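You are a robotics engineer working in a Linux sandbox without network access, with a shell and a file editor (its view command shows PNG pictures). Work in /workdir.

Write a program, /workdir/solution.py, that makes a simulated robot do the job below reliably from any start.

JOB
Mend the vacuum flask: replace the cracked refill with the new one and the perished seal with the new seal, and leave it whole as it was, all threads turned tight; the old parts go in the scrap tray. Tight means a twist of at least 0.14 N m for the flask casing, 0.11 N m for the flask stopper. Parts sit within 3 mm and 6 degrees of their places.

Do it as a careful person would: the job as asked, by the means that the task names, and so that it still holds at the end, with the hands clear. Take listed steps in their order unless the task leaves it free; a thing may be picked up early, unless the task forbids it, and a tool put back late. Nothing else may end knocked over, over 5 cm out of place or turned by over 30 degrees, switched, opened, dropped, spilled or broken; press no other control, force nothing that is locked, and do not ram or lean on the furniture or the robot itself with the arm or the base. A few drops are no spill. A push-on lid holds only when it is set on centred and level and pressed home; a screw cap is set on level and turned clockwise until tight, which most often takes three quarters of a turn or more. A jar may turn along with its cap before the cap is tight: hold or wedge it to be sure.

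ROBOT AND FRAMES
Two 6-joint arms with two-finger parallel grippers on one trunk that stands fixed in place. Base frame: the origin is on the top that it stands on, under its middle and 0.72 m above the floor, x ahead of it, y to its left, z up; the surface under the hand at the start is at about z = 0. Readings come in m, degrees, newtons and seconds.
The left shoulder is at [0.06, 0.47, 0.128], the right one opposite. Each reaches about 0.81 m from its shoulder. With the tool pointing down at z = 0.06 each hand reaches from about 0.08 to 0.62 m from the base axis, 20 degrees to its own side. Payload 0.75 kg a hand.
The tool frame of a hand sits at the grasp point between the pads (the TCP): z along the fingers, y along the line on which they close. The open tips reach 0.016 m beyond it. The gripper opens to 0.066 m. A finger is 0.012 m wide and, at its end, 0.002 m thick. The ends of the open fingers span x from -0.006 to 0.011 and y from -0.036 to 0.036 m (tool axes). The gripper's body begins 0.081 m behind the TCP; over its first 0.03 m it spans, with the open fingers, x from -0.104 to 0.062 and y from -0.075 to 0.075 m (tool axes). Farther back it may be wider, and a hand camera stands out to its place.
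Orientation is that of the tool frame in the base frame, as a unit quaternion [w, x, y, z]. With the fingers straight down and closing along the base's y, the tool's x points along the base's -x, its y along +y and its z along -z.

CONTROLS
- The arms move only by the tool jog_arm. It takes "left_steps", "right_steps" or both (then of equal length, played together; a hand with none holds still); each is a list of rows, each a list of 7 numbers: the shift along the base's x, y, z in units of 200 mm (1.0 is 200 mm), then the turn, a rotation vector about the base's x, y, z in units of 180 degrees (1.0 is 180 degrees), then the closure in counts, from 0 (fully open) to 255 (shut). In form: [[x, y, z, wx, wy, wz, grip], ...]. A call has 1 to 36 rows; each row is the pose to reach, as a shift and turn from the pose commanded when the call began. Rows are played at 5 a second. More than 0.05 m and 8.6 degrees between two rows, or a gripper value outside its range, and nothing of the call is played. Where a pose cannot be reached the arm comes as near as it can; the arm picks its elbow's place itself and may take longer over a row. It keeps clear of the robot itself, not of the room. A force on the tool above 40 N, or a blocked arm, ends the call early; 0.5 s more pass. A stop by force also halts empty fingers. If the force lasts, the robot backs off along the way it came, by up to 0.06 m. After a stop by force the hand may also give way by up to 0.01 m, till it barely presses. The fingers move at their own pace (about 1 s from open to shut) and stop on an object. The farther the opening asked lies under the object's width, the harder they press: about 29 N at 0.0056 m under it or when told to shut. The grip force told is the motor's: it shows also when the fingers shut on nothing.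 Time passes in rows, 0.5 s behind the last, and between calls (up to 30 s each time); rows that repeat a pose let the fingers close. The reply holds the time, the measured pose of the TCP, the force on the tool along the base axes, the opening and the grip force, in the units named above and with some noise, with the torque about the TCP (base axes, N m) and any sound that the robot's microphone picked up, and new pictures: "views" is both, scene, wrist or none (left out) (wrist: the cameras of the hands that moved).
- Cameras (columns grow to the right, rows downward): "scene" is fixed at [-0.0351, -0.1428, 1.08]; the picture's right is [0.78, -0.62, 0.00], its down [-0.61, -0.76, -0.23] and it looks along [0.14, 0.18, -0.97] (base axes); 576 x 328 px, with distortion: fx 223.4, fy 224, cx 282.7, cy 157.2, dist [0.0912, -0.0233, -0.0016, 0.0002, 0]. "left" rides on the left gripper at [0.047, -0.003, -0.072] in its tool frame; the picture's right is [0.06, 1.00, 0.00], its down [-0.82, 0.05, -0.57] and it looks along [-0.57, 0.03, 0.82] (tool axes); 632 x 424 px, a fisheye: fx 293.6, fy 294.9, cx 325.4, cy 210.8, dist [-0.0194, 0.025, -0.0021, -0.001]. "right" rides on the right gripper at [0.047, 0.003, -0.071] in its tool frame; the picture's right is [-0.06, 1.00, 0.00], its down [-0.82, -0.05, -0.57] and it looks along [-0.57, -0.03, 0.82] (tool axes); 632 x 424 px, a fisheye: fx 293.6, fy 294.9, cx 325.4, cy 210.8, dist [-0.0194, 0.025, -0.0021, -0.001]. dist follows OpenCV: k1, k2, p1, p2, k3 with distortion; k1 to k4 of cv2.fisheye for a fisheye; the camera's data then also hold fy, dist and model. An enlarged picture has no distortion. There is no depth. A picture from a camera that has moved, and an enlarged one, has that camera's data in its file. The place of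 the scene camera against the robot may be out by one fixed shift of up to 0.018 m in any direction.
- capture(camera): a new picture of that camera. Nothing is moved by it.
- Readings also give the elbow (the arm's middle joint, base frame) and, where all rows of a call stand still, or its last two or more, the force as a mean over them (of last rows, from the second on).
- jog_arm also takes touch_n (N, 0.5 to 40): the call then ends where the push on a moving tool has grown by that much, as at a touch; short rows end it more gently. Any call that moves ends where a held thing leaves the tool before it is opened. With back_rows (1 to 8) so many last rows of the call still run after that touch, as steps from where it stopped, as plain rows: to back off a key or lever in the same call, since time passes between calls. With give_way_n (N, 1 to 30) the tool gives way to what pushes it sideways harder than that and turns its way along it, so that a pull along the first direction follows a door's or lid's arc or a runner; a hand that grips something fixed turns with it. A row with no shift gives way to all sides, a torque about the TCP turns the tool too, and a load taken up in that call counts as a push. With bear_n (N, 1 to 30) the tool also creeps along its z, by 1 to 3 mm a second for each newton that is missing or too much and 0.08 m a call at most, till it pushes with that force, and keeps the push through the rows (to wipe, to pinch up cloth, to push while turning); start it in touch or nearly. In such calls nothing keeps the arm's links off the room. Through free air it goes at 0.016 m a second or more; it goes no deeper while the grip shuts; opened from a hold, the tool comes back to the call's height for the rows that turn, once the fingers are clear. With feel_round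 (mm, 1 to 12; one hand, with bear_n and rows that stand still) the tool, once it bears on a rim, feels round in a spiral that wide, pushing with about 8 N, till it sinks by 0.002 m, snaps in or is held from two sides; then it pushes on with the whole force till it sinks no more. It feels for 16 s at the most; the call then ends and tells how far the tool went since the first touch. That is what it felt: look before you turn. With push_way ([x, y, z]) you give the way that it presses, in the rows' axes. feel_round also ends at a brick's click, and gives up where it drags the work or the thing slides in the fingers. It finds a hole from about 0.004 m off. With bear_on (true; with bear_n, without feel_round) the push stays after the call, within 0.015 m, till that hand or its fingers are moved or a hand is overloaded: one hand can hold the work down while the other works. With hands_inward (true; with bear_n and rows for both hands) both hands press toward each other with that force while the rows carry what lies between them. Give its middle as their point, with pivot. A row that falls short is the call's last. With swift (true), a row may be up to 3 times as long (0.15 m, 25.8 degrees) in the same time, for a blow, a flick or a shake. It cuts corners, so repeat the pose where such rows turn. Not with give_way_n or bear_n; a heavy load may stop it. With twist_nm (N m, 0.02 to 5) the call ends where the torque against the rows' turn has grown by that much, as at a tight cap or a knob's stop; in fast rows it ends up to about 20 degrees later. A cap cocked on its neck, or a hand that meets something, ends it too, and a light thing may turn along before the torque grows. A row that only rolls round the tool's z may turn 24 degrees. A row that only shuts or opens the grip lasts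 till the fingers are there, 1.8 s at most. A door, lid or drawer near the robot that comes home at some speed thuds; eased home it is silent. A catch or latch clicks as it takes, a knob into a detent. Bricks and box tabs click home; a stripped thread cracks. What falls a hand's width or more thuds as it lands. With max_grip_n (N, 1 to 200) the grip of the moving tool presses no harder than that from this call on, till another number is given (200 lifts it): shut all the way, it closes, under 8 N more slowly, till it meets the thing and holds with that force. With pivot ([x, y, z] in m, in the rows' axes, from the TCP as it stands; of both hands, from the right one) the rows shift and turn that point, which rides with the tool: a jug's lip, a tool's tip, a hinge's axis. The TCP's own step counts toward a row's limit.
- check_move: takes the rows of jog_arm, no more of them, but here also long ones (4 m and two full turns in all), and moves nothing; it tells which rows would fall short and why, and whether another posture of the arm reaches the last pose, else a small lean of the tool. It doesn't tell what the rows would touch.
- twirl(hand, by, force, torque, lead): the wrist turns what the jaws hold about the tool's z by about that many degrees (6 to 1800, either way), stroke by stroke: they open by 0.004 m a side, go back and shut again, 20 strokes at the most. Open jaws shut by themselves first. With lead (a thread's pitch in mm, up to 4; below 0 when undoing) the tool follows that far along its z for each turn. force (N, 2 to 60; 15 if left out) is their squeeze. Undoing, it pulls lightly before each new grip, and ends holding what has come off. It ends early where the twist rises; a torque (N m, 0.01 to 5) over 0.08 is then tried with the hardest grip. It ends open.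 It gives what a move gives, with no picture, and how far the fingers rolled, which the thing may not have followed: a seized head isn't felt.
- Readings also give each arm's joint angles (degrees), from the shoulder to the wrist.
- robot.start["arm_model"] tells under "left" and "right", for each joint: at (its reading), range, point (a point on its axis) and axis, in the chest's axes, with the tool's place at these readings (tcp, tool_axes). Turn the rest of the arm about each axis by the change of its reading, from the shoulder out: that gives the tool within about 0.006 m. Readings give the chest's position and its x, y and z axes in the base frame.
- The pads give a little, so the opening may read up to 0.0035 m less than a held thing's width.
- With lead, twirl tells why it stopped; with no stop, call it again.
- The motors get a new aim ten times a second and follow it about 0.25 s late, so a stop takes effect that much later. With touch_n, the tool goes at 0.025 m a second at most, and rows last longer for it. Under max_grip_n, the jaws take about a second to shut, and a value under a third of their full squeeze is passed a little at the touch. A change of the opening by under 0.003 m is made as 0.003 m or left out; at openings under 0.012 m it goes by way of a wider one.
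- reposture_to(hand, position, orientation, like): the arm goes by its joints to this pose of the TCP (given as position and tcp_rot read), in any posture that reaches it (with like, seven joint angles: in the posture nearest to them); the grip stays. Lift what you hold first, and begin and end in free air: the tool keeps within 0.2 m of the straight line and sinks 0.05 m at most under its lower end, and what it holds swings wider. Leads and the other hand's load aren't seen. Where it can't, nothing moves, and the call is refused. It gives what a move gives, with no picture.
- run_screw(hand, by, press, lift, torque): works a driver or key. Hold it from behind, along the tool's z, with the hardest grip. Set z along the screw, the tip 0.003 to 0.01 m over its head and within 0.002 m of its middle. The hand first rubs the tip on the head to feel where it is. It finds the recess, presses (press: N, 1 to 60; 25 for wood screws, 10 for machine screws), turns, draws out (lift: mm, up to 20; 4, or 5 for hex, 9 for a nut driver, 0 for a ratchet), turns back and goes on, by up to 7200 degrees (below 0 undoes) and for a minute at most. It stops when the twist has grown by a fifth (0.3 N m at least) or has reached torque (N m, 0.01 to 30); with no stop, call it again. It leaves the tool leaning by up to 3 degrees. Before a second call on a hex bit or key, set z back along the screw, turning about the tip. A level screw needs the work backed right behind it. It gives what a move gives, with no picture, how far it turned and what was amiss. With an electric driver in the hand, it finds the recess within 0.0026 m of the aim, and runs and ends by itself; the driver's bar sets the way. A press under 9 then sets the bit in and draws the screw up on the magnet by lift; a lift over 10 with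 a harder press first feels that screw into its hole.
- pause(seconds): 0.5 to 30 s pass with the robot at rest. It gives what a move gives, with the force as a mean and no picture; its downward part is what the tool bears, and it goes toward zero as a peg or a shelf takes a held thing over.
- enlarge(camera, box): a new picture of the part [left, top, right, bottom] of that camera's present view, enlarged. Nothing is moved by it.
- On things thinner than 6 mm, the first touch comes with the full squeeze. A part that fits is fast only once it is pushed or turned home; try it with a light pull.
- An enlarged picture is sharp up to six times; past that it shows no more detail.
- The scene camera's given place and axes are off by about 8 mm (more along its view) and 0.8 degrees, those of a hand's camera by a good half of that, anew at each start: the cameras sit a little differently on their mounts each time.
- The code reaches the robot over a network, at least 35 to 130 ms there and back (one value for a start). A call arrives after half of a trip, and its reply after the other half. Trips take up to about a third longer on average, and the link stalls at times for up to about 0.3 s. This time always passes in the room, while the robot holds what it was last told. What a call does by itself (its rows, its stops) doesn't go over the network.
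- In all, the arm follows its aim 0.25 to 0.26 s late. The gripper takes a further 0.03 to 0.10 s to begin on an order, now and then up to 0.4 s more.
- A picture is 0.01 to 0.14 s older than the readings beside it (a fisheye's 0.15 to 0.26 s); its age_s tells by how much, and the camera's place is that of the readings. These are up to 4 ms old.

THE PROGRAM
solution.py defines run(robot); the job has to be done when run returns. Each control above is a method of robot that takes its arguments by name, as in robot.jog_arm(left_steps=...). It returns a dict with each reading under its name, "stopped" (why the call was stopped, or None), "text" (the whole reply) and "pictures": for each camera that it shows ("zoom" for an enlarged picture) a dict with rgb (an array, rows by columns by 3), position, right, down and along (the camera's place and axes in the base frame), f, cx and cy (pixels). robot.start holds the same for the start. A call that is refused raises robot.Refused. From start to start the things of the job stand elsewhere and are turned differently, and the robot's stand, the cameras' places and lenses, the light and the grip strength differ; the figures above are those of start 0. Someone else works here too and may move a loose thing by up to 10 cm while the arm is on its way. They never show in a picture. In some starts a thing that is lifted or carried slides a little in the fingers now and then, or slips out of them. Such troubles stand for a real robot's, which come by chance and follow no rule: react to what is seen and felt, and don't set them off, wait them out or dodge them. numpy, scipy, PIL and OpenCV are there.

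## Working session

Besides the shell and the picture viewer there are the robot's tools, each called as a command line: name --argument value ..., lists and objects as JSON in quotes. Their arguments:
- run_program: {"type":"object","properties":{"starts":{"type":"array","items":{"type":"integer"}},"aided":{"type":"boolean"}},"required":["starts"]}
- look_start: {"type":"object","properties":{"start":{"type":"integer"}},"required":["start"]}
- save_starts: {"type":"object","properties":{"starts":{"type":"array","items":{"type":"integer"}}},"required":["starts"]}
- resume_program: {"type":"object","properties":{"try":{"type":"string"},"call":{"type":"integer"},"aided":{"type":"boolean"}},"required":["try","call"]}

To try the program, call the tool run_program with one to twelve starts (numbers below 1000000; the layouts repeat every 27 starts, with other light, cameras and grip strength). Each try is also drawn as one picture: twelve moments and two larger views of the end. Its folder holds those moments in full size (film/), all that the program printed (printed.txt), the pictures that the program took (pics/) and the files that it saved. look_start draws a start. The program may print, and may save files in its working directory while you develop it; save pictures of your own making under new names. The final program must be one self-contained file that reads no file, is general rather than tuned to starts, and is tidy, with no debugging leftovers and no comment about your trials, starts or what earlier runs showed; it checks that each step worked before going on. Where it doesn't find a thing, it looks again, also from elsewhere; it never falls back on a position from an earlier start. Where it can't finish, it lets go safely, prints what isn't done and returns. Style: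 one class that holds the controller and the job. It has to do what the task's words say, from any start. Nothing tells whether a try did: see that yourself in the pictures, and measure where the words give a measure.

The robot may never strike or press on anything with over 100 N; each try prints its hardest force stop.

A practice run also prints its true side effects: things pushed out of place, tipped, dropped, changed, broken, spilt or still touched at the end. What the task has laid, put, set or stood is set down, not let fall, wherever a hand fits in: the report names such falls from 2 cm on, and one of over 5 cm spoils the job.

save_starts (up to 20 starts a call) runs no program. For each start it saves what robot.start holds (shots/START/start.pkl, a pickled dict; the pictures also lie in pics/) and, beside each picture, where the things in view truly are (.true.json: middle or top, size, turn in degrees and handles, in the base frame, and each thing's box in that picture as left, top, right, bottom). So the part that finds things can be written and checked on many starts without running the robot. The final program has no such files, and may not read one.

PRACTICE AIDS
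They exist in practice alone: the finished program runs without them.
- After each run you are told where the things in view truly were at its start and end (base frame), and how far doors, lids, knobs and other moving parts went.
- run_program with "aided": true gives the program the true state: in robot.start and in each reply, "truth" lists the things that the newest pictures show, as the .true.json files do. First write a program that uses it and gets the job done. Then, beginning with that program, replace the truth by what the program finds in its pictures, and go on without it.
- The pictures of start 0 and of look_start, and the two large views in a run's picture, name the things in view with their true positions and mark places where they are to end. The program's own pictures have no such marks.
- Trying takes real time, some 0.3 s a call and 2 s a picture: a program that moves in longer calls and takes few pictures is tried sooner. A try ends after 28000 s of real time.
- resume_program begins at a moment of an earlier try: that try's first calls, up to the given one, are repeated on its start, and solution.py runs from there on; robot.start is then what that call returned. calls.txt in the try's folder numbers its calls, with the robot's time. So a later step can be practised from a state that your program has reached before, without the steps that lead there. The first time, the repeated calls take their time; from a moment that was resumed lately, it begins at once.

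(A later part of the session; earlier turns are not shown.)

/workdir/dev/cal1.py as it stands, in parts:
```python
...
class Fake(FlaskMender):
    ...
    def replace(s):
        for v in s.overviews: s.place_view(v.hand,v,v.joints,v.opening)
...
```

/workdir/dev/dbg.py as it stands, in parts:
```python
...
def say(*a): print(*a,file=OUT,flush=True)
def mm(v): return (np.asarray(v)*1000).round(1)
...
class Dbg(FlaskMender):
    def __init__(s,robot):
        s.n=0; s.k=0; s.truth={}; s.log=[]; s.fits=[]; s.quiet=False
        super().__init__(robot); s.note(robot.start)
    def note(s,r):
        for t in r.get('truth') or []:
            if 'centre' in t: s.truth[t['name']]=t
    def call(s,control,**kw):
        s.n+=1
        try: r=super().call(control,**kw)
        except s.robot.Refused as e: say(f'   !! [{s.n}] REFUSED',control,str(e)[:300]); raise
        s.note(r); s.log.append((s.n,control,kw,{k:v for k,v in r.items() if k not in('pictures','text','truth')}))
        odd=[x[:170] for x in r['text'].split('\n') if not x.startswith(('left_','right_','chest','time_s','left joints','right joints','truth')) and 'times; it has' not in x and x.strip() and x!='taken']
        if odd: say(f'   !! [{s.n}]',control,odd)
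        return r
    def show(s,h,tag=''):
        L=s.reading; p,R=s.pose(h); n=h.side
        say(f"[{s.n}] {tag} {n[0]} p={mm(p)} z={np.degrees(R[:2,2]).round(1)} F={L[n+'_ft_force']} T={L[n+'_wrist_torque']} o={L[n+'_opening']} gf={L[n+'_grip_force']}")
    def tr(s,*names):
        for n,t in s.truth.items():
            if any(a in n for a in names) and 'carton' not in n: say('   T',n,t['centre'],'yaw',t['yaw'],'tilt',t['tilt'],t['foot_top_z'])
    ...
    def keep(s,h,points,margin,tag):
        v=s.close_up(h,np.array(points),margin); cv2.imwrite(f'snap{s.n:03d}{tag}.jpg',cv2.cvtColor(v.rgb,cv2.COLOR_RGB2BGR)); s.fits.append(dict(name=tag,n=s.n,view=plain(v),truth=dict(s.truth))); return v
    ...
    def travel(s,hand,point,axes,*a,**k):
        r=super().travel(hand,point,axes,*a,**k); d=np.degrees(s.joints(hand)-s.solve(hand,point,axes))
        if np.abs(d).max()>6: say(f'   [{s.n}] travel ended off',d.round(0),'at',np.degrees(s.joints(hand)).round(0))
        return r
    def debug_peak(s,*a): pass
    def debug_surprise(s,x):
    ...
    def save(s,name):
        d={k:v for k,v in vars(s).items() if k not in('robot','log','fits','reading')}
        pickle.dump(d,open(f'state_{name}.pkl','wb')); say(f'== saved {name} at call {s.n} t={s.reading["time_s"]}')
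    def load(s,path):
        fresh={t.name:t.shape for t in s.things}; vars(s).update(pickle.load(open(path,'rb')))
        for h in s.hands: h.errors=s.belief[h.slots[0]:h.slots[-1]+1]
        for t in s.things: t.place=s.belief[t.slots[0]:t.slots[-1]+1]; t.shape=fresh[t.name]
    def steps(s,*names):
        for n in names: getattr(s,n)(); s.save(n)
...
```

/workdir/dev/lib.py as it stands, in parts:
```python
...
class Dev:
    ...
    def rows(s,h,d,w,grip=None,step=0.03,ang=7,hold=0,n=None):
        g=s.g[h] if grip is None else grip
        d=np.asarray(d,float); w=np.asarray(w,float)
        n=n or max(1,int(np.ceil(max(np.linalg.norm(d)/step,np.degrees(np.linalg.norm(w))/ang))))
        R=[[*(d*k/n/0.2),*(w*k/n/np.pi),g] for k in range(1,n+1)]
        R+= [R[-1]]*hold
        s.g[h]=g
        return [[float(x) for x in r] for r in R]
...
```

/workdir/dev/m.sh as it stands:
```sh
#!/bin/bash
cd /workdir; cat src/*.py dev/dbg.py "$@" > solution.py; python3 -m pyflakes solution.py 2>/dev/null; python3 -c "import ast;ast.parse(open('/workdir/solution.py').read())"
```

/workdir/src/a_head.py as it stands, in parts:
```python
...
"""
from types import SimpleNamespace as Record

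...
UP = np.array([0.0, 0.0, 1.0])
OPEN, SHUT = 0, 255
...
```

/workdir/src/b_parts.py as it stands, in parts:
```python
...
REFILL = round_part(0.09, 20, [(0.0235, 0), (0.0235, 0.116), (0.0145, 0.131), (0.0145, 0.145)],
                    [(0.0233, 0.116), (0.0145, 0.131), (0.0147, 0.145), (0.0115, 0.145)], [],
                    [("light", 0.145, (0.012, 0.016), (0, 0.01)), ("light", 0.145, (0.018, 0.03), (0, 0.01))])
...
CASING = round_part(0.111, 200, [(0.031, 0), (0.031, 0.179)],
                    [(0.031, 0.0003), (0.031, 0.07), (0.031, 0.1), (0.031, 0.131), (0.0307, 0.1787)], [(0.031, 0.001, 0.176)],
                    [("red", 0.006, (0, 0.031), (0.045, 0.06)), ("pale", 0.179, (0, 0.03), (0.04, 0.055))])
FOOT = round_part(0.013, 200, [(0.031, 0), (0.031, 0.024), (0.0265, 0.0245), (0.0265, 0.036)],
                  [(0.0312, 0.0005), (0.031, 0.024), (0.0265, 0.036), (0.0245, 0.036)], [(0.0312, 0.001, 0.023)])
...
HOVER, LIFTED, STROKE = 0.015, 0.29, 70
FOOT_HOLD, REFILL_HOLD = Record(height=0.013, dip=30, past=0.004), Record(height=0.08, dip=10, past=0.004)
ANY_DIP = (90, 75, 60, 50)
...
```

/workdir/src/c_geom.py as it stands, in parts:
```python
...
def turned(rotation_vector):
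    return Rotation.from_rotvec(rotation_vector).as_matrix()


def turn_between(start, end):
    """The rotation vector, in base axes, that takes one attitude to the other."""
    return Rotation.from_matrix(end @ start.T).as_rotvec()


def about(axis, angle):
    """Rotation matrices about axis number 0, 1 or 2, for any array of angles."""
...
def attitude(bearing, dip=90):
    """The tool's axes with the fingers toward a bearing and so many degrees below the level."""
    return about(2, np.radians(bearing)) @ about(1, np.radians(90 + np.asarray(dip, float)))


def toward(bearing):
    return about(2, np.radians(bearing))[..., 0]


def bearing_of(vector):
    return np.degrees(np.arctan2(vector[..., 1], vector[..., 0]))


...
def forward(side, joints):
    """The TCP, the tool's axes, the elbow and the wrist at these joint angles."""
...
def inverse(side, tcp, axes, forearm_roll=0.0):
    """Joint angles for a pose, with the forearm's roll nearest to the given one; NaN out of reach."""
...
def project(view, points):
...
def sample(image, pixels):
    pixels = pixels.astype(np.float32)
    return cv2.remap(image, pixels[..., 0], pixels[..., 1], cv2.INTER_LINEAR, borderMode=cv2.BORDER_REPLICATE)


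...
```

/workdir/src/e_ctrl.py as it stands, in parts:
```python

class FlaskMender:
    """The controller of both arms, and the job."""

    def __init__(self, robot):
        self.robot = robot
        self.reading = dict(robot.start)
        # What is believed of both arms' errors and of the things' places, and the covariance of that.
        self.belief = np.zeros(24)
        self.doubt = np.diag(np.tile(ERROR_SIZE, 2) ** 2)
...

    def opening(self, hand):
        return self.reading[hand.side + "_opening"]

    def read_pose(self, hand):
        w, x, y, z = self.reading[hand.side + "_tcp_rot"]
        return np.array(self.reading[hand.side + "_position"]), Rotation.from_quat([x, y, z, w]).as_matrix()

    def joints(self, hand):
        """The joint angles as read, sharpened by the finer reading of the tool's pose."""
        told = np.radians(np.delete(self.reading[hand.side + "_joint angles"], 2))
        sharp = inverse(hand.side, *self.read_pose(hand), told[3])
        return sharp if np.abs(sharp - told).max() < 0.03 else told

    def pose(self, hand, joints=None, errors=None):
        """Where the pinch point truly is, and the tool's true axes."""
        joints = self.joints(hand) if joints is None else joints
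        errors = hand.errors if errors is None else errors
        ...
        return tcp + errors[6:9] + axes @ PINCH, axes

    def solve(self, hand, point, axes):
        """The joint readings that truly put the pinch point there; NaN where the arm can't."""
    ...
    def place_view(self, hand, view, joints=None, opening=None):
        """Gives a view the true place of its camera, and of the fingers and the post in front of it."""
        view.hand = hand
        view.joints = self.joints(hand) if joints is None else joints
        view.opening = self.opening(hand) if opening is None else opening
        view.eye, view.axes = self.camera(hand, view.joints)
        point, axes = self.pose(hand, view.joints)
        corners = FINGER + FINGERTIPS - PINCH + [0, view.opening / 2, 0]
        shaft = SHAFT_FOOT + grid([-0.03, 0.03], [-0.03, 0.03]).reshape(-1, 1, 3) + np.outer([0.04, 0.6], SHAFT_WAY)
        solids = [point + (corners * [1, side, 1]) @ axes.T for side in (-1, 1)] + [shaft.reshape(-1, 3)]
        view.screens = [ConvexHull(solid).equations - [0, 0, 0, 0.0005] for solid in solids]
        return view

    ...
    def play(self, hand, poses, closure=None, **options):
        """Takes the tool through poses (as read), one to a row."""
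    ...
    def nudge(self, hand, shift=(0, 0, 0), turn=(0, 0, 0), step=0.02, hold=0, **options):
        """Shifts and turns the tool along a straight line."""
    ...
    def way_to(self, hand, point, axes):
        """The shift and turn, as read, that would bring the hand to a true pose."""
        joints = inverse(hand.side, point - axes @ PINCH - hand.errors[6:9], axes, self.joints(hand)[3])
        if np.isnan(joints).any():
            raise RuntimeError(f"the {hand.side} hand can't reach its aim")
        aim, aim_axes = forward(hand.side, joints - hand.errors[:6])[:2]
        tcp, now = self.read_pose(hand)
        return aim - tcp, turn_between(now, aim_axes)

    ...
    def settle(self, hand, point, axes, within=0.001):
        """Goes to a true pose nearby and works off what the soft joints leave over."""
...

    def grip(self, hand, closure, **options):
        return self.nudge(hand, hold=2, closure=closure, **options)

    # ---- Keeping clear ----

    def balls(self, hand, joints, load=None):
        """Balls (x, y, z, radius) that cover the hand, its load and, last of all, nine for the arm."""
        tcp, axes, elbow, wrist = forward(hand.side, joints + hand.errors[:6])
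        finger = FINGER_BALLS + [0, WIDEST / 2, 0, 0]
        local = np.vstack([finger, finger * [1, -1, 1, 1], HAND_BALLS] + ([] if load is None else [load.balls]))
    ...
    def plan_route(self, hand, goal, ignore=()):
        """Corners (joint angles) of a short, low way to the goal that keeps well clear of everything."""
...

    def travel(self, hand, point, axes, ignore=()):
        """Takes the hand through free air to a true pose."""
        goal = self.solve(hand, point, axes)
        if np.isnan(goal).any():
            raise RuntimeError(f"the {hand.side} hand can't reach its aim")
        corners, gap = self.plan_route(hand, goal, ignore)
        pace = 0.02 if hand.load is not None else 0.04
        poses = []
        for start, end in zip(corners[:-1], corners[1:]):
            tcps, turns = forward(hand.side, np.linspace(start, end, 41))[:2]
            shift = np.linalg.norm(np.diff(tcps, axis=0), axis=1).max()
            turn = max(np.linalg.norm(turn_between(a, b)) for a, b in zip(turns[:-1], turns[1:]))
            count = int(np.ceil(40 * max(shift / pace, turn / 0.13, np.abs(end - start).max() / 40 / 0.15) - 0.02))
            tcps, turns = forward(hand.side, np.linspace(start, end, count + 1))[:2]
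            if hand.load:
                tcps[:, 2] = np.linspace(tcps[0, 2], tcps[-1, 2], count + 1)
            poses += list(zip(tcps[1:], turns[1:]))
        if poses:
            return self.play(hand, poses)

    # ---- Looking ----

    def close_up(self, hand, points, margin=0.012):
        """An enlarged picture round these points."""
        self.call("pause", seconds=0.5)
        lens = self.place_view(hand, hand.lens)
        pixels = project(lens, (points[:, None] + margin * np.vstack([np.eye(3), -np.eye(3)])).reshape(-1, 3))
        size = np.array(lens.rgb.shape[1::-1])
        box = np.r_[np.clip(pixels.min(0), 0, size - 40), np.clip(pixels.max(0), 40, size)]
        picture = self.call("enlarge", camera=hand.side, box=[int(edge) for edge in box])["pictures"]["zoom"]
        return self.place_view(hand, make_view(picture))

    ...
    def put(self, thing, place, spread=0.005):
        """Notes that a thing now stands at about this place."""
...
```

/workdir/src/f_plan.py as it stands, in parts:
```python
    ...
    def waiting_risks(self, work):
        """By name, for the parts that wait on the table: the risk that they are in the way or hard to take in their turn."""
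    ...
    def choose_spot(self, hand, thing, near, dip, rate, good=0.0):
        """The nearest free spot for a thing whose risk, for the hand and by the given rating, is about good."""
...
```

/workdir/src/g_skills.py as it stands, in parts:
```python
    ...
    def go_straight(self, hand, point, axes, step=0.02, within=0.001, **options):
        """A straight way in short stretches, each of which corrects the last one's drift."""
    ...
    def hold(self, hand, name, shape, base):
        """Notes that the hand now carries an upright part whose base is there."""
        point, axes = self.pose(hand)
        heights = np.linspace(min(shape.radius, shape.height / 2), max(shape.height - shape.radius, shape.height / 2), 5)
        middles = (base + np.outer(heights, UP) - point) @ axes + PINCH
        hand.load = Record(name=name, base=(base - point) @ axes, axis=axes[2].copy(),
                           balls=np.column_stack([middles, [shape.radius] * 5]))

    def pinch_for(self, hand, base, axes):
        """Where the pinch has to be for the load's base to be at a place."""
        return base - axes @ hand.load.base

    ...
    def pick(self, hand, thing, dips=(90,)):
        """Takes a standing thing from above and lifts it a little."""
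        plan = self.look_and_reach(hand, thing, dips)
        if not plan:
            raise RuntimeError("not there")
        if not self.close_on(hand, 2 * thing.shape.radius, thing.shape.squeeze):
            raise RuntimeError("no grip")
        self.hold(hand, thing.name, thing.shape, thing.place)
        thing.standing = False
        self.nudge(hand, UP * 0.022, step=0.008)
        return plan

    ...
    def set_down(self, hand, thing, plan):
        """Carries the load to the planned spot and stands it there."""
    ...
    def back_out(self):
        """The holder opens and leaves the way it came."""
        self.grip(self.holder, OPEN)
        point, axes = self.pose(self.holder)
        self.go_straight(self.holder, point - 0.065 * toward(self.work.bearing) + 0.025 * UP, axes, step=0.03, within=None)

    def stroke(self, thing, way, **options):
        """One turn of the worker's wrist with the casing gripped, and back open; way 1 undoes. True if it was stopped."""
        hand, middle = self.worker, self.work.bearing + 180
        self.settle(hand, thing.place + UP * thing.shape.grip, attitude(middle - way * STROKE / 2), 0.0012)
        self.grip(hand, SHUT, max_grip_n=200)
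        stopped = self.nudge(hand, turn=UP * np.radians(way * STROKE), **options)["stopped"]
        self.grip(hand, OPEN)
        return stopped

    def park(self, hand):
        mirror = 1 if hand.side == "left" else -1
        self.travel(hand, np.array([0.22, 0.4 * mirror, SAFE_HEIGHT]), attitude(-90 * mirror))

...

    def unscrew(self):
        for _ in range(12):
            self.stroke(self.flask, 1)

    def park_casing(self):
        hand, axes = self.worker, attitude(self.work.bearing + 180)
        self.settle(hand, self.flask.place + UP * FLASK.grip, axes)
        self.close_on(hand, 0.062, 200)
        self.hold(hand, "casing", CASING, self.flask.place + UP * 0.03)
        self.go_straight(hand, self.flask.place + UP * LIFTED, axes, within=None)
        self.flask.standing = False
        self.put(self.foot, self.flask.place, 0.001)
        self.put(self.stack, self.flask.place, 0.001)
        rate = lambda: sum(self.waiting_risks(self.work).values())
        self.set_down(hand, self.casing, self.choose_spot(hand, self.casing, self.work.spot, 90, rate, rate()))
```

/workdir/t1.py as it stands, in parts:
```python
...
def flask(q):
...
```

```bash
cd /workdir && python3 - <<'E'
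import pickle,glob,numpy as np
from scipy.spatial.transform import Rotation as R
L=pickle.load(open(glob.glob('runs/022*/log.pkl')[0],'rb'))['log']
for n,c,kw,r in L:
    if 105<=n<=130 or 190<=n<=204:
        side=[k for k in kw if k.endswith('_steps')]
        if not side: print(n,c); continue
        s=side[0][:-6]; rows=kw[side[0]]
        w,x,y,z=r[s+'_tcp_rot']; M=R.from_quat([x,y,z,w]).as_matrix()
        print(n,s,len(rows),np.round(np.array(rows[-1][:3])*200,1),np.round(np.array(rows[-1][3:6])*180,1),rows[-1][6],'t',r['time_s'],'p',np.round(np.array(r[s+'_position'])*1000,1),'yaw',round(np.degrees(np.arctan2(M[1,1],M[0,1])),1),'o',r[s+'_opening'],r[s+'_grip_force'],r[s+'_ft_force'],r[s+'_wrist_torque'],r['stopped'])
E
```

```text
105 right 1 [0.6 0.4 0.8] [ 0.3 -0.2  0. ] 0 t 151.3 p [ 234.1 -110.6  150.7] yaw -169.7 o 0.0659 0.1 [-0.2, -1.2, -0.2] [-0.1, 0.08, 0.03] None
106 right 1 [ 1.  -0.8  0.6] [-0.1 -0.2  0. ] 0 t 152.1 p [ 234.7 -110.4  150.6] yaw -169.8 o 0.0659 0.1 [-0.1, 1.0, 0.2] [-0.02, 0.07, 0.0] None
107 right 1 [ 0.6 -1.   0.7] [-0.1 -0.1  0.1] 0 t 152.8 p [ 236.1 -111.8  150.5] yaw -169.6 o 0.0659 0.0 [0.1, -1.1, -1.4] [0.13, 0.0, 0.03] None
108 right 4 [ 0.  -0.   0.8] [ -1.1   0.3 -24.6] 0 t 154.2 p [ 237.  -112.6  150.9] yaw 165.9 o 0.0659 0.1 [1.0, -0.2, -0.5] [-0.11, 0.1, 0.04] None
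109 right 2 [-0.6  0.5  0.5] [ 0.   0.3 -7.5] 0 t 155.2 p [ 235.9 -112.2  151.1] yaw 158.5 o 0.0659 0.0 [0.1, 1.2, -0.8] [-0.17, 0.06, 0.03] None
110 right 1 [0.1 0.3 0.3] [ 0.1  0.1 -2.3] 0 t 156.0 p [ 236.6 -110.9  151. ] yaw 155.8 o 0.0659 0.0 [0.9, 2.4, 0.6] [-0.07, 0.08, 0.04] None
111 right 3 [0. 0. 0.] [0. 0. 0.] 255 t 157.4 p [ 237.  -111.2  151. ] yaw 155.8 o 0.0606 32.8 [1.1, 3.3, -0.1] [-0.16, -0.05, 0.0] None
112 right 11 [0. 0. 0.] [ 0. -0. 70.] 255 t 160.2 p [ 235.1 -110.5  152.6] yaw -134.8 o 0.0606 32.6 [-2.6, -4.2, 0.3] [0.63, -0.37, -0.07] None
113 right 3 [0. 0. 0.] [0. 0. 0.] 0 t 161.6 p [ 234.8 -112.   153.2] yaw -133.9 o 0.0659 0.0 [-1.9, -4.1, -1.6] [0.17, 0.0, 0.01] None
114 right 8 [ 0.9  0.1 -1.1] [ -0.8  -0.9 -49.5] 0 t 163.7 p [ 236.8 -109.2  150.6] yaw 176.8 o 0.0659 0.1 [2.4, 4.2, 1.3] [-0.09, 0.09, -0.02] None
115 right 3 [-0.5 -1.8  0.7] [  0.6  -0.  -15.1] 0 t 164.9 p [ 236.6 -111.1  149.3] yaw 161.4 o 0.0659 0.1 [1.1, 5.1, 0.9] [-0.18, 0.05, 0.02] None
116 right 1 [-0.3 -0.5  1.6] [ 0.6  0.3 -4.3] 0 t 165.7 p [ 236.5 -111.5  150.4] yaw 157.5 o 0.0659 0.0 [2.8, 5.2, 0.9] [-0.16, 0.04, 0.05] None
117 right 1 [-0.3 -0.2  0.8] [ 0.3  0.1 -1.6] 0 t 166.5 p [ 236.4 -112.2  151.8] yaw 155.8 o 0.0659 0.0 [2.2, 4.5, 1.0] [-0.11, 0.04, 0.01] None
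118 right 3 [0. 0. 0.] [0. 0. 0.] 255 t 167.8 p [ 235.5 -112.   151.7] yaw 155.5 o 0.061 32.7 [2.5, 4.5, 0.6] [0.0, 0.06, -0.02] None
119 right 11 [0. 0. 0.] [-0. -0. 70.] 255 t 170.6 p [ 235.  -113.1  153.6] yaw -135.4 o 0.0612 33.7 [-1.9, -3.5, -1.3] [0.67, -0.41, -0.07] None
120 right 3 [0. 0. 0.] [0. 0. 0.] 0 t 171.8 p [ 235.3 -113.7  154.4] yaw -134.7 o 0.0659 0.1 [-1.3, -3.2, -1.9] [0.09, -0.12, -0.02] None
121 right 8 [ 0.6  1.3 -2. ] [ -1.  -1. -49.] 0 t 174.0 p [ 236.4 -110.6  150.1] yaw 176.6 o 0.0659 0.2 [3.0, 4.7, 1.7] [-0.14, 0.03, 0.02] None
122 right 3 [-0.2 -0.9  1. ] [  0.6  -0.3 -15. ] 0 t 175.3 p [ 236.5 -111.   150.5] yaw 161.6 o 0.0659 0.1 [2.0, 6.1, 0.5] [-0.1, 0.0, 0.02] None
123 right 1 [-0.3 -0.6  0.8] [ 0.4  0.2 -4.5] 0 t 176.2 p [ 235.9 -111.6  151.9] yaw 157.3 o 0.0659 0.1 [3.1, 4.3, 0.2] [-0.03, -0.03, 0.03] None
124 right 1 [ 0.1 -0.2 -0.2] [ 0.2  0.2 -1.4] 0 t 176.9 p [ 236.2 -111.8  151.9] yaw 156.0 o 0.0659 0.0 [2.2, 4.7, 0.3] [-0.09, -0.01, 0.01] None
125 right 3 [0. 0. 0.] [0. 0. 0.] 255 t 178.3 p [ 235.6 -111.7  152. ] yaw 155.8 o 0.0606 32.7 [2.3, 5.6, 0.3] [-0.18, 0.09, 0.06] None
126 right 11 [0. 0. 0.] [ 0. -0. 70.] 255 t 181.1 p [ 235.7 -114.   153.8] yaw -135.3 o 0.0606 32.9 [-2.0, -4.0, -0.4] [0.57, -0.4, -0.09] None
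127 right 3 [0. 0. 0.] [0. 0. 0.] 0 t 182.5 p [ 235.7 -113.7  153.9] yaw -134.8 o 0.0659 0.0 [-1.5, -1.7, -1.2] [0.12, -0.1, -0.01] None
128 right 8 [ 0.3  1.3 -1.6] [ -0.8  -0.7 -48.9] 0 t 184.7 p [ 236.6 -110.6  152.1] yaw 177.1 o 0.0659 0.0 [2.7, 4.0, 1.1] [-0.14, 0.07, 0.05] None
129 right 3 [-0.3 -0.9 -0.4] [  0.4  -0.2 -15.3] 0 t 185.8 p [ 236.2 -111.2  149.2] yaw 161.6 o 0.0659 0.0 [2.9, 5.9, 0.3] [-0.16, 0.07, 0.04] None
130 right 1 [-0.1 -0.4  1.7] [ 0.7  0.1 -4.5] 0 t 186.6 p [ 236.8 -111.7  151.6] yaw 157.3 o 0.0659 0.0 [2.5, 5.7, 1.6] [-0.15, 0.04, 0.06] None
190 right 1 [-0.1 -0.  -0.1] [-0.   0.2 -0.6] 0 t 273.4 p [ 236.5 -112.1  151.7] yaw 155.4 o 0.0659 0.1 [1.4, 4.9, 1.3] [-0.07, -0.03, 0.04] None
191 right 3 [0. 0. 0.] [0. 0. 0.] 255 t 274.8 p [ 235.7 -112.   151.8] yaw 155.2 o 0.0602 32.9 [2.3, 4.9, 2.6] [-0.24, 0.07, 0.04] None
192 right 11 [0. 0. 0.] [-0. -0. 70.] 255 t 277.6 p [ 235.3 -113.3  153.6] yaw -135.8 o 0.0602 32.6 [-2.7, -2.3, -1.9] [0.83, -0.55, -0.08] None
193 right 3 [0. 0. 0.] [0. 0. 0.] 0 t 279.0 p [ 234.8 -114.5  154.5] yaw -135.3 o 0.0659 0.0 [-1.8, -3.8, -1.7] [0.12, -0.06, -0.04] None
194 right 4 [ 0.5  1.9 -2. ] [  0.8  -0.9 -24.1] 0 t 280.4 p [ 236.4 -110.7  150.7] yaw -158.7 o 0.0659 0.0 [1.5, 2.9, 1.5] [-0.2, 0.08, 0.05] None
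195 right 2 [-0.6 -0.8  0.6] [ 0.9 -0.2 -7.7] 0 t 281.3 p [ 235.6 -110.9  150. ] yaw -166.7 o 0.0659 0.1 [2.6, 6.8, 0.8] [-0.1, 0.03, 0.04] None
196 right 1 [-0.1 -0.6  1.1] [ 0.4  0.1 -2.1] 0 t 282.3 p [ 236.  -111.4  150.7] yaw -168.5 o 0.0659 0.0 [2.5, 4.7, 1.5] [-0.08, 0.07, 0.02] None
197 right 1 [-0.3 -0.3  0.6] [-0.   0.  -0.8] 0 t 283.1 p [ 236. -112.  151.] yaw -169.8 o 0.0659 0.0 [3.0, 5.7, 0.0] [-0.09, 0.04, -0.03] None
198 right 3 [0. 0. 0.] [0. 0. 0.] 255 t 284.5 p [ 235.4 -111.9  151.1] yaw -169.7 o 0.06 32.4 [2.4, 4.3, 0.2] [0.01, 0.06, 0.0] None
199 right 3 [-0.1  0.  19.5] [0.1 0.2 0.2] 255 t 285.7 p [ 233.6 -113.7  158.8] yaw -169.4 o 0.06 33.1 [0.5, 0.9, -13.5] [0.33, -0.41, 0.03] None
200 right 5 [ 1.6  1.8 31.2] [ 1.1 -0.3  0.1] 255 t 287.3 p [ 236.6 -115.2  181.5] yaw -169.3 o 0.06 32.4 [-1.0, -3.8, -23.4] [0.04, -0.36, 0.06] None
201 right 5 [-1.4  3.3 27.9] [ 1.8 -0.6  0.1] 255 t 288.8 p [ 239.2 -114.1  201.2] yaw -169.8 o 0.06 33.1 [-0.8, -7.9, -33.9] [0.18, -0.16, 0.07] None
202 right 5 [-4.   2.1 27.7] [ 1.7 -0.8  0.8] 255 t 290.2 p [ 239.6 -113.   211.7] yaw -169.7 o 0.06 32.7 [0.9, 0.7, 1.8] [-0.19, 0.12, 0.06] stopped in row 4 (right hand): the force on the tool passed its limit at 40 N (the readings are from after the stop); the commanded pose is now the measured one
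203 right 25 [  22.8 -103.5  -70.8] [ -0.2  -0.8 -35.9] 255 t 294.3 p [ 340.6 -224.8  188.3] yaw -174.9 o 0.0623 32.6 [-3.0, -3.4, -1.0] [0.15, 0.06, 0.12] stopped in row 14 (right hand): the arm was blocked; the commanded pose is now the measured one
204 right 5 [-78.1   8.3 -59.4] [ -3.6  -4.  -30.5] 255 t 296.4 p [ 281.6 -233.   133.3] yaw 159.5 o 0.0659 32.8 [8.4, -12.8, 9.7] [-0.15, 0.73, 1.25] None
```

```bash
cd /workdir && python3 - <<'E'
import re
p='dev/dbg.py'; t=open(p).read()
t=t.replace("'right joints','truth'))","'right joints','truth','stops so far'))")
t=t.replace("def note(s,r):\n        for t in r.get('truth') or []:","def note(s,r):\n        for t in r.get('truth') or []:")
open(p,'w').write(t)
E
cat > dev/x3.py <<'E'
def main(s):
    s.load('/workdir/runs/022_start27/state_grip_flask.pkl')
    W,H=s.worker,s.holder
    def roll(deg,closure):
        tcp,axes=s.read_pose(W); n=9
        poses=[(tcp,axes)]+[(tcp,turned(-axes[:,2]*np.radians(deg)*k/n)@axes) for k in range(1,n+1)]
        return s.play(W,poses+poses[-1:],closure=closure,max_grip_n=200)
    def t(tag,keep=False):
        if keep: s.keep(H,[s.flask.place+UP*0.01,s.flask.place+UP*0.05],0.035,tag)
        else: s.call('capture',camera=H.side)
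        c=s.truth['flask casing']; f=s.truth['flask foot']
        say(tag,'yaw',c['yaw'],f['yaw'],c['centre'],'p',mm(s.pose(W)[0]),s.reading[W.side+'_wrist_torque'],s.reading[W.side+'_ft_force'])
    t('0',True)
    roll(-35,OPEN)
    for k in range(13):
        roll(70,SHUT); t(f'f{k}',k%3==0 or k>9)
        roll(-70,OPEN); t(f'b{k}')
E
dev/m.sh dev/x3.py
```

```text
(no output)
```

resume_program --try "022_start27" --call 107 --aided true

```text
start 27: the program crashed; ended at 153 s after 0 calls; force stops 0; side effects: vac foot is still touched; picture: runs/023_start27/film.png
truly, at the start (base frame, m): flask foot middle [0.109, -0.063, 0.018], turned -128.0 degrees; new refill middle [0.13, -0.18, 0.073], turned 154.0 degrees; new seal middle [-0.007, -0.247, 0.006], turned 104.0 degrees; flask casing middle [0.109, -0.063, 0.103], turned -128.0 degrees; flask cup middle [0.109, -0.063, 0.179], turned -128.0 degrees; scrap tray top [0.128, 0.215, 0.004], turned -118.0 degrees; leaflet middle [0.479, 0.143, 0.133], turned -79.0 degrees; scrap tray middle [0.128, 0.215, 0.015], turned -118.0 degrees; mug middle [0.55, -0.37, 0.048], turned 110.0 degrees
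truly, at the end (base frame, m): flask foot middle [0.239, -0.113, 0.018], turned -146.0 degrees; new refill middle [0.13, -0.18, 0.073], turned 154.0 degrees; new seal middle [-0.007, -0.247, 0.006], turned 104.0 degrees; flask casing middle [0.239, -0.113, 0.103], turned -146.0 degrees; flask cup middle [0.239, -0.113, 0.179], turned -146.0 degrees; scrap tray top [0.128, 0.215, 0.004], turned -118.0 degrees; scrap tray middle [0.128, 0.215, 0.015], turned -118.0 degrees; leaflet middle [0.479, 0.143, 0.133], turned -79.0 degrees; mug middle [0.55, -0.37, 0.048], turned 110.0 degrees
Traceback (most recent call last):
  File "solution.py", line 1162, in run
    s=Dbg(robot)
  File "solution.py", line 1108, in __init__
    super().__init__(robot); s.note(robot.start)
    ~~~~~~~~~~~~~~~~^^^^^^^
  File "solution.py", line 483, in __init__
    tips_seen=(FINGERTIPS - CAMERA_AT[side]) @ CAMERA_AXES[side], lens=make_view(robot.start["pictures"][side]),
                                                                                 ~~~~~~~~~~~~~~~~~~~~~~~^^^^^^
KeyError: 'left'
```

```bash
cd /workdir && python3 - <<'E'
p='dev/dbg.py'; t=open(p).read()
t=t.replace("        super().__init__(robot); s.note(robot.start)","        if 'left' not in (robot.start.get('pictures') or {}) or 'right' not in robot.start['pictures']: robot.start['pictures']=pickle.load(open('/workdir/shots/0/start.pkl','rb'))['pictures']\n        super().__init__(robot); s.note(robot.start)")
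open(p,'w').write(t)
E
dev/m.sh dev/x3.py
```

```text
(no output)
```

resume_program --try "022_start27" --call 107 --aided true

```text
start 27: the program ran to its end; ended at 244 s after 62 calls; force stops 0; side effects: vac foot is still touched; picture: runs/024_start27/film.png
truly, at the start (base frame, m): flask foot middle [0.109, -0.063, 0.018], turned -128.0 degrees; new refill middle [0.13, -0.18, 0.073], turned 154.0 degrees; new seal middle [-0.007, -0.247, 0.006], turned 104.0 degrees; flask casing middle [0.109, -0.063, 0.103], turned -128.0 degrees; flask cup middle [0.109, -0.063, 0.179], turned -128.0 degrees; scrap tray top [0.128, 0.215, 0.004], turned -118.0 degrees; leaflet middle [0.479, 0.143, 0.133], turned -79.0 degrees; scrap tray middle [0.128, 0.215, 0.015], turned -118.0 degrees; mug middle [0.55, -0.37, 0.048], turned 110.0 degrees
truly, at the end (base frame, m): flask foot middle [0.238, -0.113, 0.018], turned -147.0 degrees; new refill middle [0.13, -0.18, 0.073], turned 154.0 degrees; new seal middle [-0.007, -0.247, 0.006], turned 104.0 degrees; flask casing middle [0.238, -0.113, 0.109], turned 23.0 degrees; flask cup middle [0.238, -0.113, 0.185], turned 23.0 degrees; scrap tray top [0.128, 0.215, 0.004], turned -118.0 degrees; scrap tray middle [0.128, 0.215, 0.015], turned -118.0 degrees; leaflet middle [0.479, 0.143, 0.133], turned -79.0 degrees; mug middle [0.55, -0.37, 0.048], turned 110.0 degrees
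```

```bash
cd /workdir; cut -c1-200 runs/024*/out.txt; ls runs/024*/
```

```text
0 yaw -146.0 -146.0 [0.239, -0.113, 0.103] p [ 238.1 -109.2  134.2] [0.13, -0.01, -0.01] [-1.0, -0.5, -1.6]
f0 yaw -77.0 -146.0 [0.241, -0.112, 0.104] p [ 239.1 -108.5  136.3] [0.37, -0.35, -0.06] [-1.6, -3.6, 0.5]
b0 yaw -77.0 -146.0 [0.239, -0.112, 0.104] p [ 238.2 -110.3  136.6] [0.13, -0.02, 0.01] [-1.5, -2.8, -2.2]
f1 yaw -8.0 -146.0 [0.241, -0.112, 0.105] p [ 240.5 -109.4  137.5] [0.46, -0.46, -0.04] [-1.5, -3.3, -0.2]
b1 yaw -9.0 -146.0 [0.239, -0.112, 0.104] p [ 238.1 -110.1  136.1] [0.06, -0.01, 0.01] [-1.1, -3.1, -0.1]
f2 yaw 61.0 -146.0 [0.241, -0.112, 0.105] p [ 240.8 -108.9  137.3] [0.63, -0.65, -0.05] [-0.2, -2.5, -0.2]
b2 yaw 60.0 -147.0 [0.239, -0.113, 0.105] p [ 238.4 -109.1  137.2] [0.11, -0.05, -0.01] [-1.2, -1.5, 0.2]
f3 yaw 129.0 -146.0 [0.242, -0.112, 0.106] p [ 239.7 -108.4  138.5] [0.24, -0.4, -0.07] [-1.0, -2.6, 0.1]
b3 yaw 129.0 -147.0 [0.239, -0.113, 0.105] p [ 237.9 -110.   137.5] [-0.08, 0.01, 0.04] [-0.8, -0.5, -0.2]
f4 yaw -162.0 -146.0 [0.242, -0.112, 0.106] p [ 240.8 -109.6  138.5] [0.24, -0.61, -0.01] [-0.5, -1.9, 1.5]
b4 yaw -163.0 -147.0 [0.239, -0.113, 0.106] p [ 238.7 -109.1  136.6] [-0.01, 0.06, 0.0] [1.3, 1.8, 0.8]
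f5 yaw -93.0 -146.0 [0.242, -0.112, 0.107] p [ 240.5 -108.8  138. ] [0.48, -0.76, -0.06] [-1.2, -2.2, -0.3]
b5 yaw -96.0 -147.0 [0.24, -0.113, 0.106] p [ 238.  -109.8  137.7] [0.11, -0.05, -0.02] [-1.2, -2.5, 0.2]
f6 yaw -27.0 -146.0 [0.242, -0.112, 0.108] p [ 240.6 -109.7  139. ] [0.36, -0.65, -0.05] [-2.2, -3.0, 1.3]
b6 yaw -27.0 -147.0 [0.24, -0.113, 0.107] p [ 238.4 -109.4  136.9] [-0.03, 0.03, -0.01] [0.7, 0.5, 0.8]
f7 yaw 42.0 -146.0 [0.242, -0.112, 0.108] p [ 240.2 -109.   138.3] [0.31, -0.69, -0.03] [-0.1, 0.7, 2.9]
b7 yaw 41.0 -147.0 [0.24, -0.113, 0.108] p [ 238.1 -110.   137.6] [0.07, 0.03, 0.01] [-2.1, -1.7, -0.3]
f8 yaw 110.0 -146.0 [0.242, -0.112, 0.109] p [ 240.5 -109.5  138.7] [0.24, -0.52, -0.04] [-0.3, -2.0, 1.5]
b8 yaw 109.0 -147.0 [0.24, -0.113, 0.108] p [ 238.5 -109.8  137.2] [0.06, 0.03, 0.01] [-0.7, -1.6, -0.2]
f9 yaw 179.0 -146.0 [0.241, -0.112, 0.109] p [ 239.7 -109.   138.2] [0.29, -0.48, -0.03] [-2.0, -3.2, 0.3]
b9 yaw 178.0 -147.0 [0.239, -0.113, 0.109] p [ 238.  -109.5  137.7] [0.03, -0.03, 0.0] [0.6, 0.1, 0.6]
f10 yaw -112.0 -147.0 [0.241, -0.113, 0.109] p [ 240.  -109.9  138.5] [0.04, -0.16, -0.02] [-1.6, -2.3, 0.2]
b10 yaw -112.0 -147.0 [0.239, -0.113, 0.109] p [ 237.7 -110.8  137.2] [-0.09, 0.03, 0.02] [0.8, 0.4, 1.3]
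f11 yaw -42.0 -147.0 [0.242, -0.113, 0.11] p [ 241.4 -110.7  137.7] [0.2, -0.33, -0.03] [-1.5, -3.2, 0.1]
b11 yaw -44.0 -147.0 [0.238, -0.113, 0.109] p [ 238.  -110.1  136.5] [0.0, -0.03, 0.0] [0.3, -2.3, 1.1]
f12 yaw 26.0 -147.0 [0.242, -0.113, 0.11] p [ 240.9 -110.4  137.5] [-0.05, -0.17, 0.01] [-0.5, -0.9, 1.3]
b12 yaw 23.0 -147.0 [0.238, -0.113, 0.109] p [ 237.3 -110.1  136.5] [-0.02, -0.02, 0.05] [-0.2, -0.7, 0.8]
calls.txt
film
film.png
log.pkl
out.txt
pics
printed.txt
snap1090.jpg
snap113f0.jpg
snap126f3.jpg
snap139f6.jpg
snap152f9.jpg
snap157f10.jpg
snap162f11.jpg
snap167f12.jpg
solution.py
```

```bash
cd /workdir && cat mont.py | head -20; cd runs/024*/ && python3 -c "
import cv2,numpy as np
ims=[cv2.imread(f) for f in ['snap1090.jpg','snap126f3.jpg','snap152f9.jpg','snap167f12.jpg']]
print([i.shape for i in ims])
ims=[cv2.resize(i,(560,int(560*i.shape[0]/i.shape[1]))) for i in ims]
h=min(i.shape[0] for i in ims); ims=[i[:h] for i in ims]
cv2.imwrite('/workdir/v/m.png',np.vstack([np.hstack(ims[:2]),np.hstack(ims[2:])]))"
```

```text
import sys, cv2, numpy as np
def mont(paths, cols, out, scale=1.0, labels=None):
    ims=[cv2.imread(p) if isinstance(p,str) else p for p in paths]
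    h=max(i.shape[0] for i in ims); w=max(i.shape[1] for i in ims)
    rows=(len(ims)+cols-1)//cols
    M=np.zeros((rows*h,cols*w,3),np.uint8)
    for k,i in enumerate(ims):
        i=i.copy()
        lab=labels[k] if labels else (paths[k][-28:] if isinstance(paths[k],str) else str(k))
        cv2.putText(i,str(lab),(4,14),0,0.45,(0,255,255),1)
        M[(k//cols)*h:(k//cols)*h+i.shape[0],(k%cols)*w:(k%cols)*w+i.shape[1]]=i
    if scale!=1: M=cv2.resize(M,None,fx=scale,fy=scale,interpolation=cv2.INTER_AREA)
    cv2.imwrite(out,M)
if __name__=='__main__':
    mont(sys.argv[3:],int(sys.argv[2]),sys.argv[1])
def plot(panels,out,W=1300,H=130):
    cols=[(0,0,0),(0,0,255),(0,160,0),(255,0,0),(200,0,200),(0,160,200)]; ims=[]
    for title,series in panels:
        im=np.full((H,W,3),255,np.uint8); lo=min(np.min(s) for s in series); hi=max(np.max(s) for s in series)+1e-9
        y0=int(H-8-(0-lo)/(hi-lo)*(H-16)); cv2.line(im,(0,y0),(W,y0),(200,200,200),1)
[(632, 632, 3), (632, 632, 3), (632, 632, 3), (632, 632, 3)]
```

View /workdir/v/m.png

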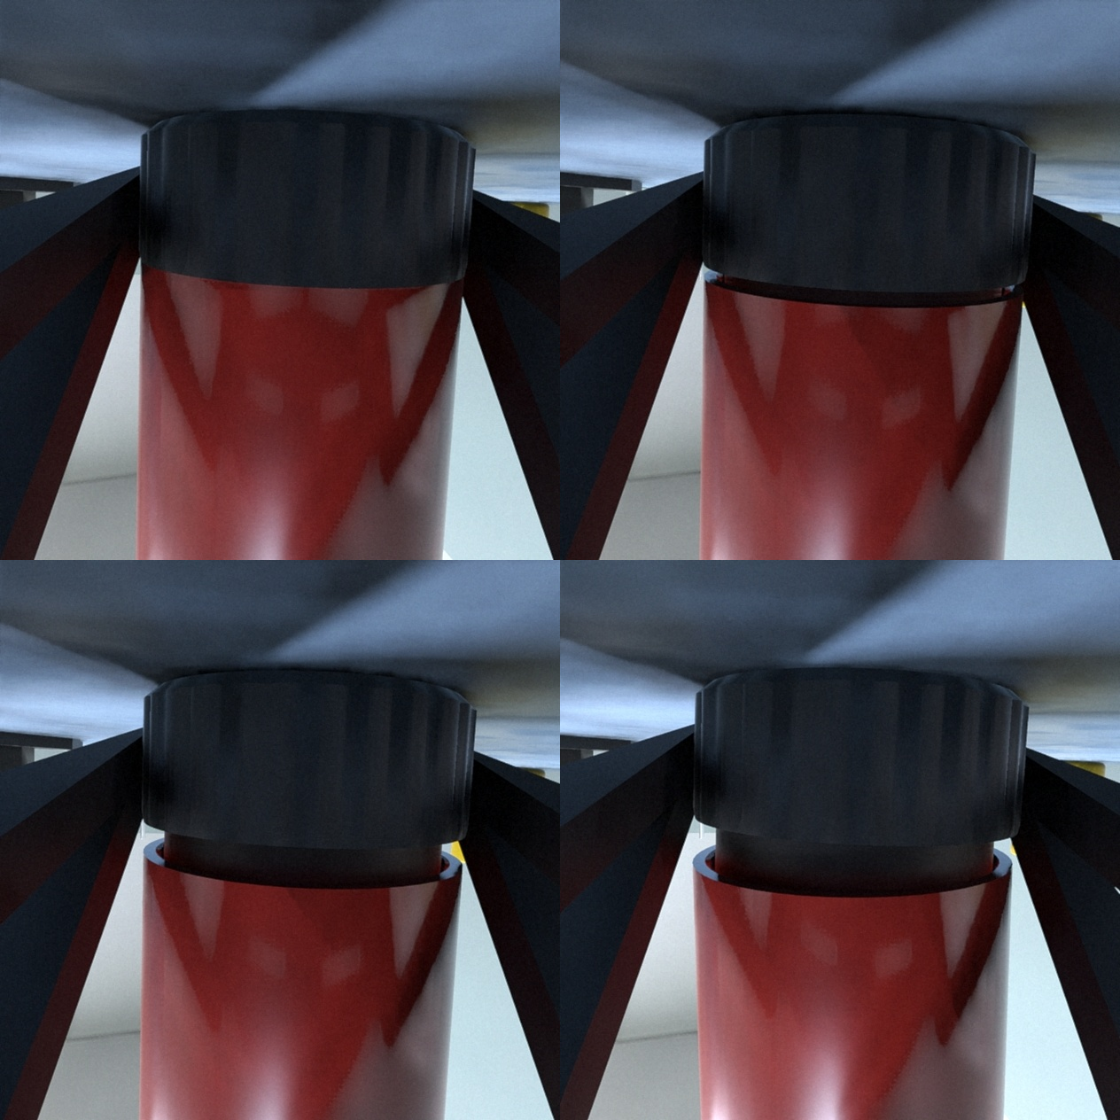

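```bash
cd /workdir && python3 - <<'E'
p='src/e_ctrl.py'; t=open(p).read()
old=t[t.index("    def travel(self"):t.index("    # ---- Looking ----")]
new='''    def travel(self, hand, point, axes, ignore=()):
        """Takes the hand through free air to a true pose."""
        goal = self.solve(hand, point, axes)
        if np.isnan(goal).any():
            raise Trouble(f"the {hand.side} hand can't reach its aim")
        corners = self.plan_route(hand, goal, ignore)[0]
        pace = 0.02 if hand.load else 0.04
        postures = [corners[0]]
        for start, end in zip(corners[:-1], corners[1:]):
            tcps, turns = forward(hand.side, np.linspace(start, end, 41))[:2]
            shift = np.linalg.norm(np.diff(tcps, axis=0), axis=1).max()
            turn = max(np.linalg.norm(turn_between(a, b)) for a, b in zip(turns[:-1], turns[1:]))
            count = int(np.ceil(40 * max(shift / pace, turn / 0.13, np.abs(end - start).max() / 40 / 0.15) - 0.02))
            postures += list(np.linspace(start, end, count + 1)[1:])
        # Rows can't take the wrist through its straight position; the arm crosses that by its joints.
        bent = [posture for posture in postures[1:-1] if abs(posture[4]) > 0.1] + postures[-1:]
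        side = postures[0][4] > 0
        for now, stretch in groupby(bent, key=lambda posture: posture[4] > 0):
            poses = [forward(hand.side, posture)[:2] for posture in stretch]
            if now != side:
                self.cross_over(hand, *poses.pop(0))
            if poses:
                self.insist(self.play(hand, poses))
            side = now

    def cross_over(self, hand, tcp, axes):
        x, y, z, w = Rotation.from_matrix(axes).as_quat()
        like = np.insert(np.degrees(inverse(hand.side, tcp, axes)), 2, 0)
        self.insist(self.call("reposture_to", hand=hand.side, position=tcp.tolist(), orientation=[w, x, y, z], like=like.tolist()))

'''
t=t.replace(old,new)
t=t.replace('''raise RuntimeError(f"the {hand.side} hand can't reach its aim")''','''raise Trouble(f"the {hand.side} hand can't reach its aim")''')
t=t.replace('''    def opening(self, hand):''','''    def insist(self, reply):
        if reply["stopped"]:
            raise Trouble(reply["stopped"])

    def opening(self, hand):''')
t=t.replace('''class FlaskMender:''','''Trouble = RuntimeError


class FlaskMender:''')
t=t.replace('''    def grip(self, hand, closure, **options):
        return self.nudge(hand, hold=2, closure=closure, **options)
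''','''    def grip(self, hand, closure, **options):
        return self.nudge(hand, hold=1, closure=closure, **options)

    def roll(self, hand, degrees, closure, pace=8, **options):
        """Sets the fingers, then turns the last joint alone: anticlockwise, as seen from the arm, above zero."""
        tcp, axes = self.read_pose(hand)
        angles = np.radians(np.r_[np.linspace(0, degrees, int(abs(degrees) / pace) + 2), degrees])
        return self.play(hand, [(tcp, axes @ about(2, -angle)) for angle in angles], closure, **options)
''')
t=t.replace('''        view.screens = [ConvexHull''','''        view.screens = [ConvexHull''')
open(p,'w').write(t)
p='src/a_head.py'; t=open(p).read()
t=t.replace("from types import","from itertools import groupby\nfrom types import")
open(p,'w').write(t)
E
python3 - <<'E'
p='/workdir/src/g_skills.py'; t=open(p).read()
a=t.index("    def stroke(self"); b=t.index("    def park(self")
t=t[:a]+'''    def casing_height(self):
        """How high over the base of the held foot the holder's camera shows the red of the casing to begin."""
        base = self.base_of_load(self.holder)
        view = self.close_up(self.holder, base + np.outer([0.01, 0.05], UP), 0.035)
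        base, heights = self.base_of_load(self.holder), np.arange(0.012, 0.05, 0.0001)
        wall = base + CASING.radius * toward(bearing_of(view.eye - base) + np.arange(-30, 31, 3))[:, None] + np.outer(heights, UP)
        red, green, _ = np.moveaxis(sample(view.rgb.astype(np.float32), project(view, wall)), -1, 0)
        redness = np.median(red - green, 0)
        return heights[np.cumsum(max(0.4 * redness.max(), 8) - redness).argmax()]

'''+t[b:]
t=t.replace('''    def pinch_for(self''','''    def base_of_load(self, hand):
        point, axes = self.pose(hand)
        return point + axes @ hand.load.base

    def pinch_for(self''')
t=t.replace('''        point, axes = self.pose(hand)
        self.put(thing, (point + axes @ hand.load.base) * [1, 1, 0] + UP * plan.spot[2], 0.003)''','''        self.put(thing, self.base_of_load(hand) * [1, 1, 0] + UP * plan.spot[2], 0.003)''')
t=t.replace('''            raise RuntimeError("no grip")

    def back_out''','''            raise RuntimeError("no grip")
        self.hold(hand, thing.name, FOOT if hold is FOOT_HOLD else REFILL, thing.place + UP * hold.base)

    def back_out''')
t=t.replace('''        self.grip(self.holder, OPEN)
''','''        self.grip(self.holder, OPEN)
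        self.holder.load = None
''')
a=t.index("    def unscrew(self")
t=t[:a]+'''    def unscrew(self):
        """Turns the casing off stroke by stroke, till a light pull lifts it from the foot."""
        hand = self.worker
        self.roll(hand, -STROKE / 2, OPEN)
        for count in range(1, 24):
            self.insist(self.roll(hand, STROKE, SHUT, max_grip_n=200))
            if count >= 11:
                before = self.casing_height()
                self.hold(hand, "casing", CASING, self.flask.place + UP * 0.03)
                self.nudge(hand, UP * 0.011, step=0.004)
                if self.casing_height() > before + 0.003:
                    return
                self.nudge(hand, -UP * 0.011, step=0.004)
                hand.load = None
            self.insist(self.roll(hand, -STROKE, OPEN))
        raise Trouble("the casing doesn't come off")

    def park_casing(self):
        hand = self.worker
        point, axes = self.pose(hand)
        self.go_straight(hand, self.flask.place + UP * LIFTED, attitude(self.work.bearing + 180 + STROKE / 2), within=None)
        self.flask.standing = False
        self.put(self.stack, self.flask.place, 0.001)
        rate = lambda: sum(self.waiting_risks(self.work).values())
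        self.set_down(hand, self.casing, self.choose_spot(hand, self.casing, self.work.spot, 90, rate, rate()))
'''
open(p,'w').write(t)
p='/workdir/src/b_parts.py'; t=open(p).read()
t=t.replace("Record(height=0.013, dip=30, past=0.004), Record(height=0.08, dip=10, past=0.004)","Record(height=0.013, dip=30, past=0.004, base=0.0), Record(height=0.08, dip=10, past=0.004, base=0.012)")
open(p,'w').write(t)
p='/workdir/dev/dbg.py'; t=open(p).read()
t=t.replace("    def debug_peak","    def casing_height(s):\n        h=super().casing_height(); say(f'   [{s.n}] casing edge {h*1000:.1f}'); return h\n    def debug_peak")
t=t.replace("        r=super().travel(hand,point,axes,*a,**k);","        r=super().travel(hand,point,axes,*a,**k);")
open(p,'w').write(t)
E
cat > dev/x4.py <<'E'
def main(s):
    s.load('/workdir/runs/022_start27/state_grip_flask.pkl')
    W,H=s.worker,s.holder
    s.hold(H,'foot',FOOT,s.flask.place); s.casing_height()
    s.steps('unscrew','park_casing'); s.tr('flask','refill','seal'); say(mm(s.casing.place))
    s.back_out()
    way=toward(s.work.bearing); S=s.stack.place.copy(); axes=attitude(s.work.bearing,10)
    ends=S+np.outer([0,0.16],UP)
    s.travel(H,S+UP*0.115-0.075*way,axes); s.keep(H,ends,0.04,'Hstack1'); s.show(H)
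    s.settle(H,S+UP*0.086-0.045*way,axes,0.0015); s.keep(H,ends,0.04,'Hstack2')
    s.travel(W,S+UP*0.19,attitude(s.work.bearing+180)); s.keep(W,ends,0.04,'Wstack1')
    s.settle(W,S+UP*0.176,attitude(s.work.bearing+180)); s.keep(W,ends,0.04,'Wstack2'); s.keep(W,S+np.outer([0.15,0.16],UP),0.03,'Wstack3')
    s.tr('flask foot','cracked','perished'); s.save('x')
E
dev/m.sh dev/x4.py
```

```text
(no output)
```

resume_program --try "022_start27" --call 107 --aided true

```text
start 27: the program ran to its end; ended at 277 s after 75 calls; force stops 0; side effects: none; picture: runs/025_start27/film.png
truly, at the start (base frame, m): flask foot middle [0.109, -0.063, 0.018], turned -128.0 degrees; new refill middle [0.13, -0.18, 0.073], turned 154.0 degrees; new seal middle [-0.007, -0.247, 0.006], turned 104.0 degrees; flask casing middle [0.109, -0.063, 0.103], turned -128.0 degrees; flask cup middle [0.109, -0.063, 0.179], turned -128.0 degrees; scrap tray top [0.128, 0.215, 0.004], turned -118.0 degrees; leaflet middle [0.479, 0.143, 0.133], turned -79.0 degrees; scrap tray middle [0.128, 0.215, 0.015], turned -118.0 degrees; mug middle [0.55, -0.37, 0.048], turned 110.0 degrees
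truly, at the end (base frame, m): flask foot middle [0.237, -0.113, 0.018], turned -147.0 degrees; new refill middle [0.13, -0.18, 0.073], turned 154.0 degrees; new seal middle [-0.007, -0.247, 0.006], turned 104.0 degrees; flask casing middle [0.271, -0.217, 0.079], turned -143.0 degrees; flask cup middle [0.271, -0.217, 0.155], turned -143.0 degrees; cracked refill middle [0.237, -0.114, 0.085], turned -150.0 degrees; perished seal middle [0.237, -0.114, 0.155], turned -150.0 degrees; scrap tray top [0.128, 0.215, 0.004], turned -118.0 degrees; scrap tray middle [0.128, 0.215, 0.015], turned -118.0 degrees; leaflet middle [0.479, 0.143, 0.133], turned -79.0 degrees; mug middle [0.55, -0.37, 0.048], turned 110.0 degrees
```

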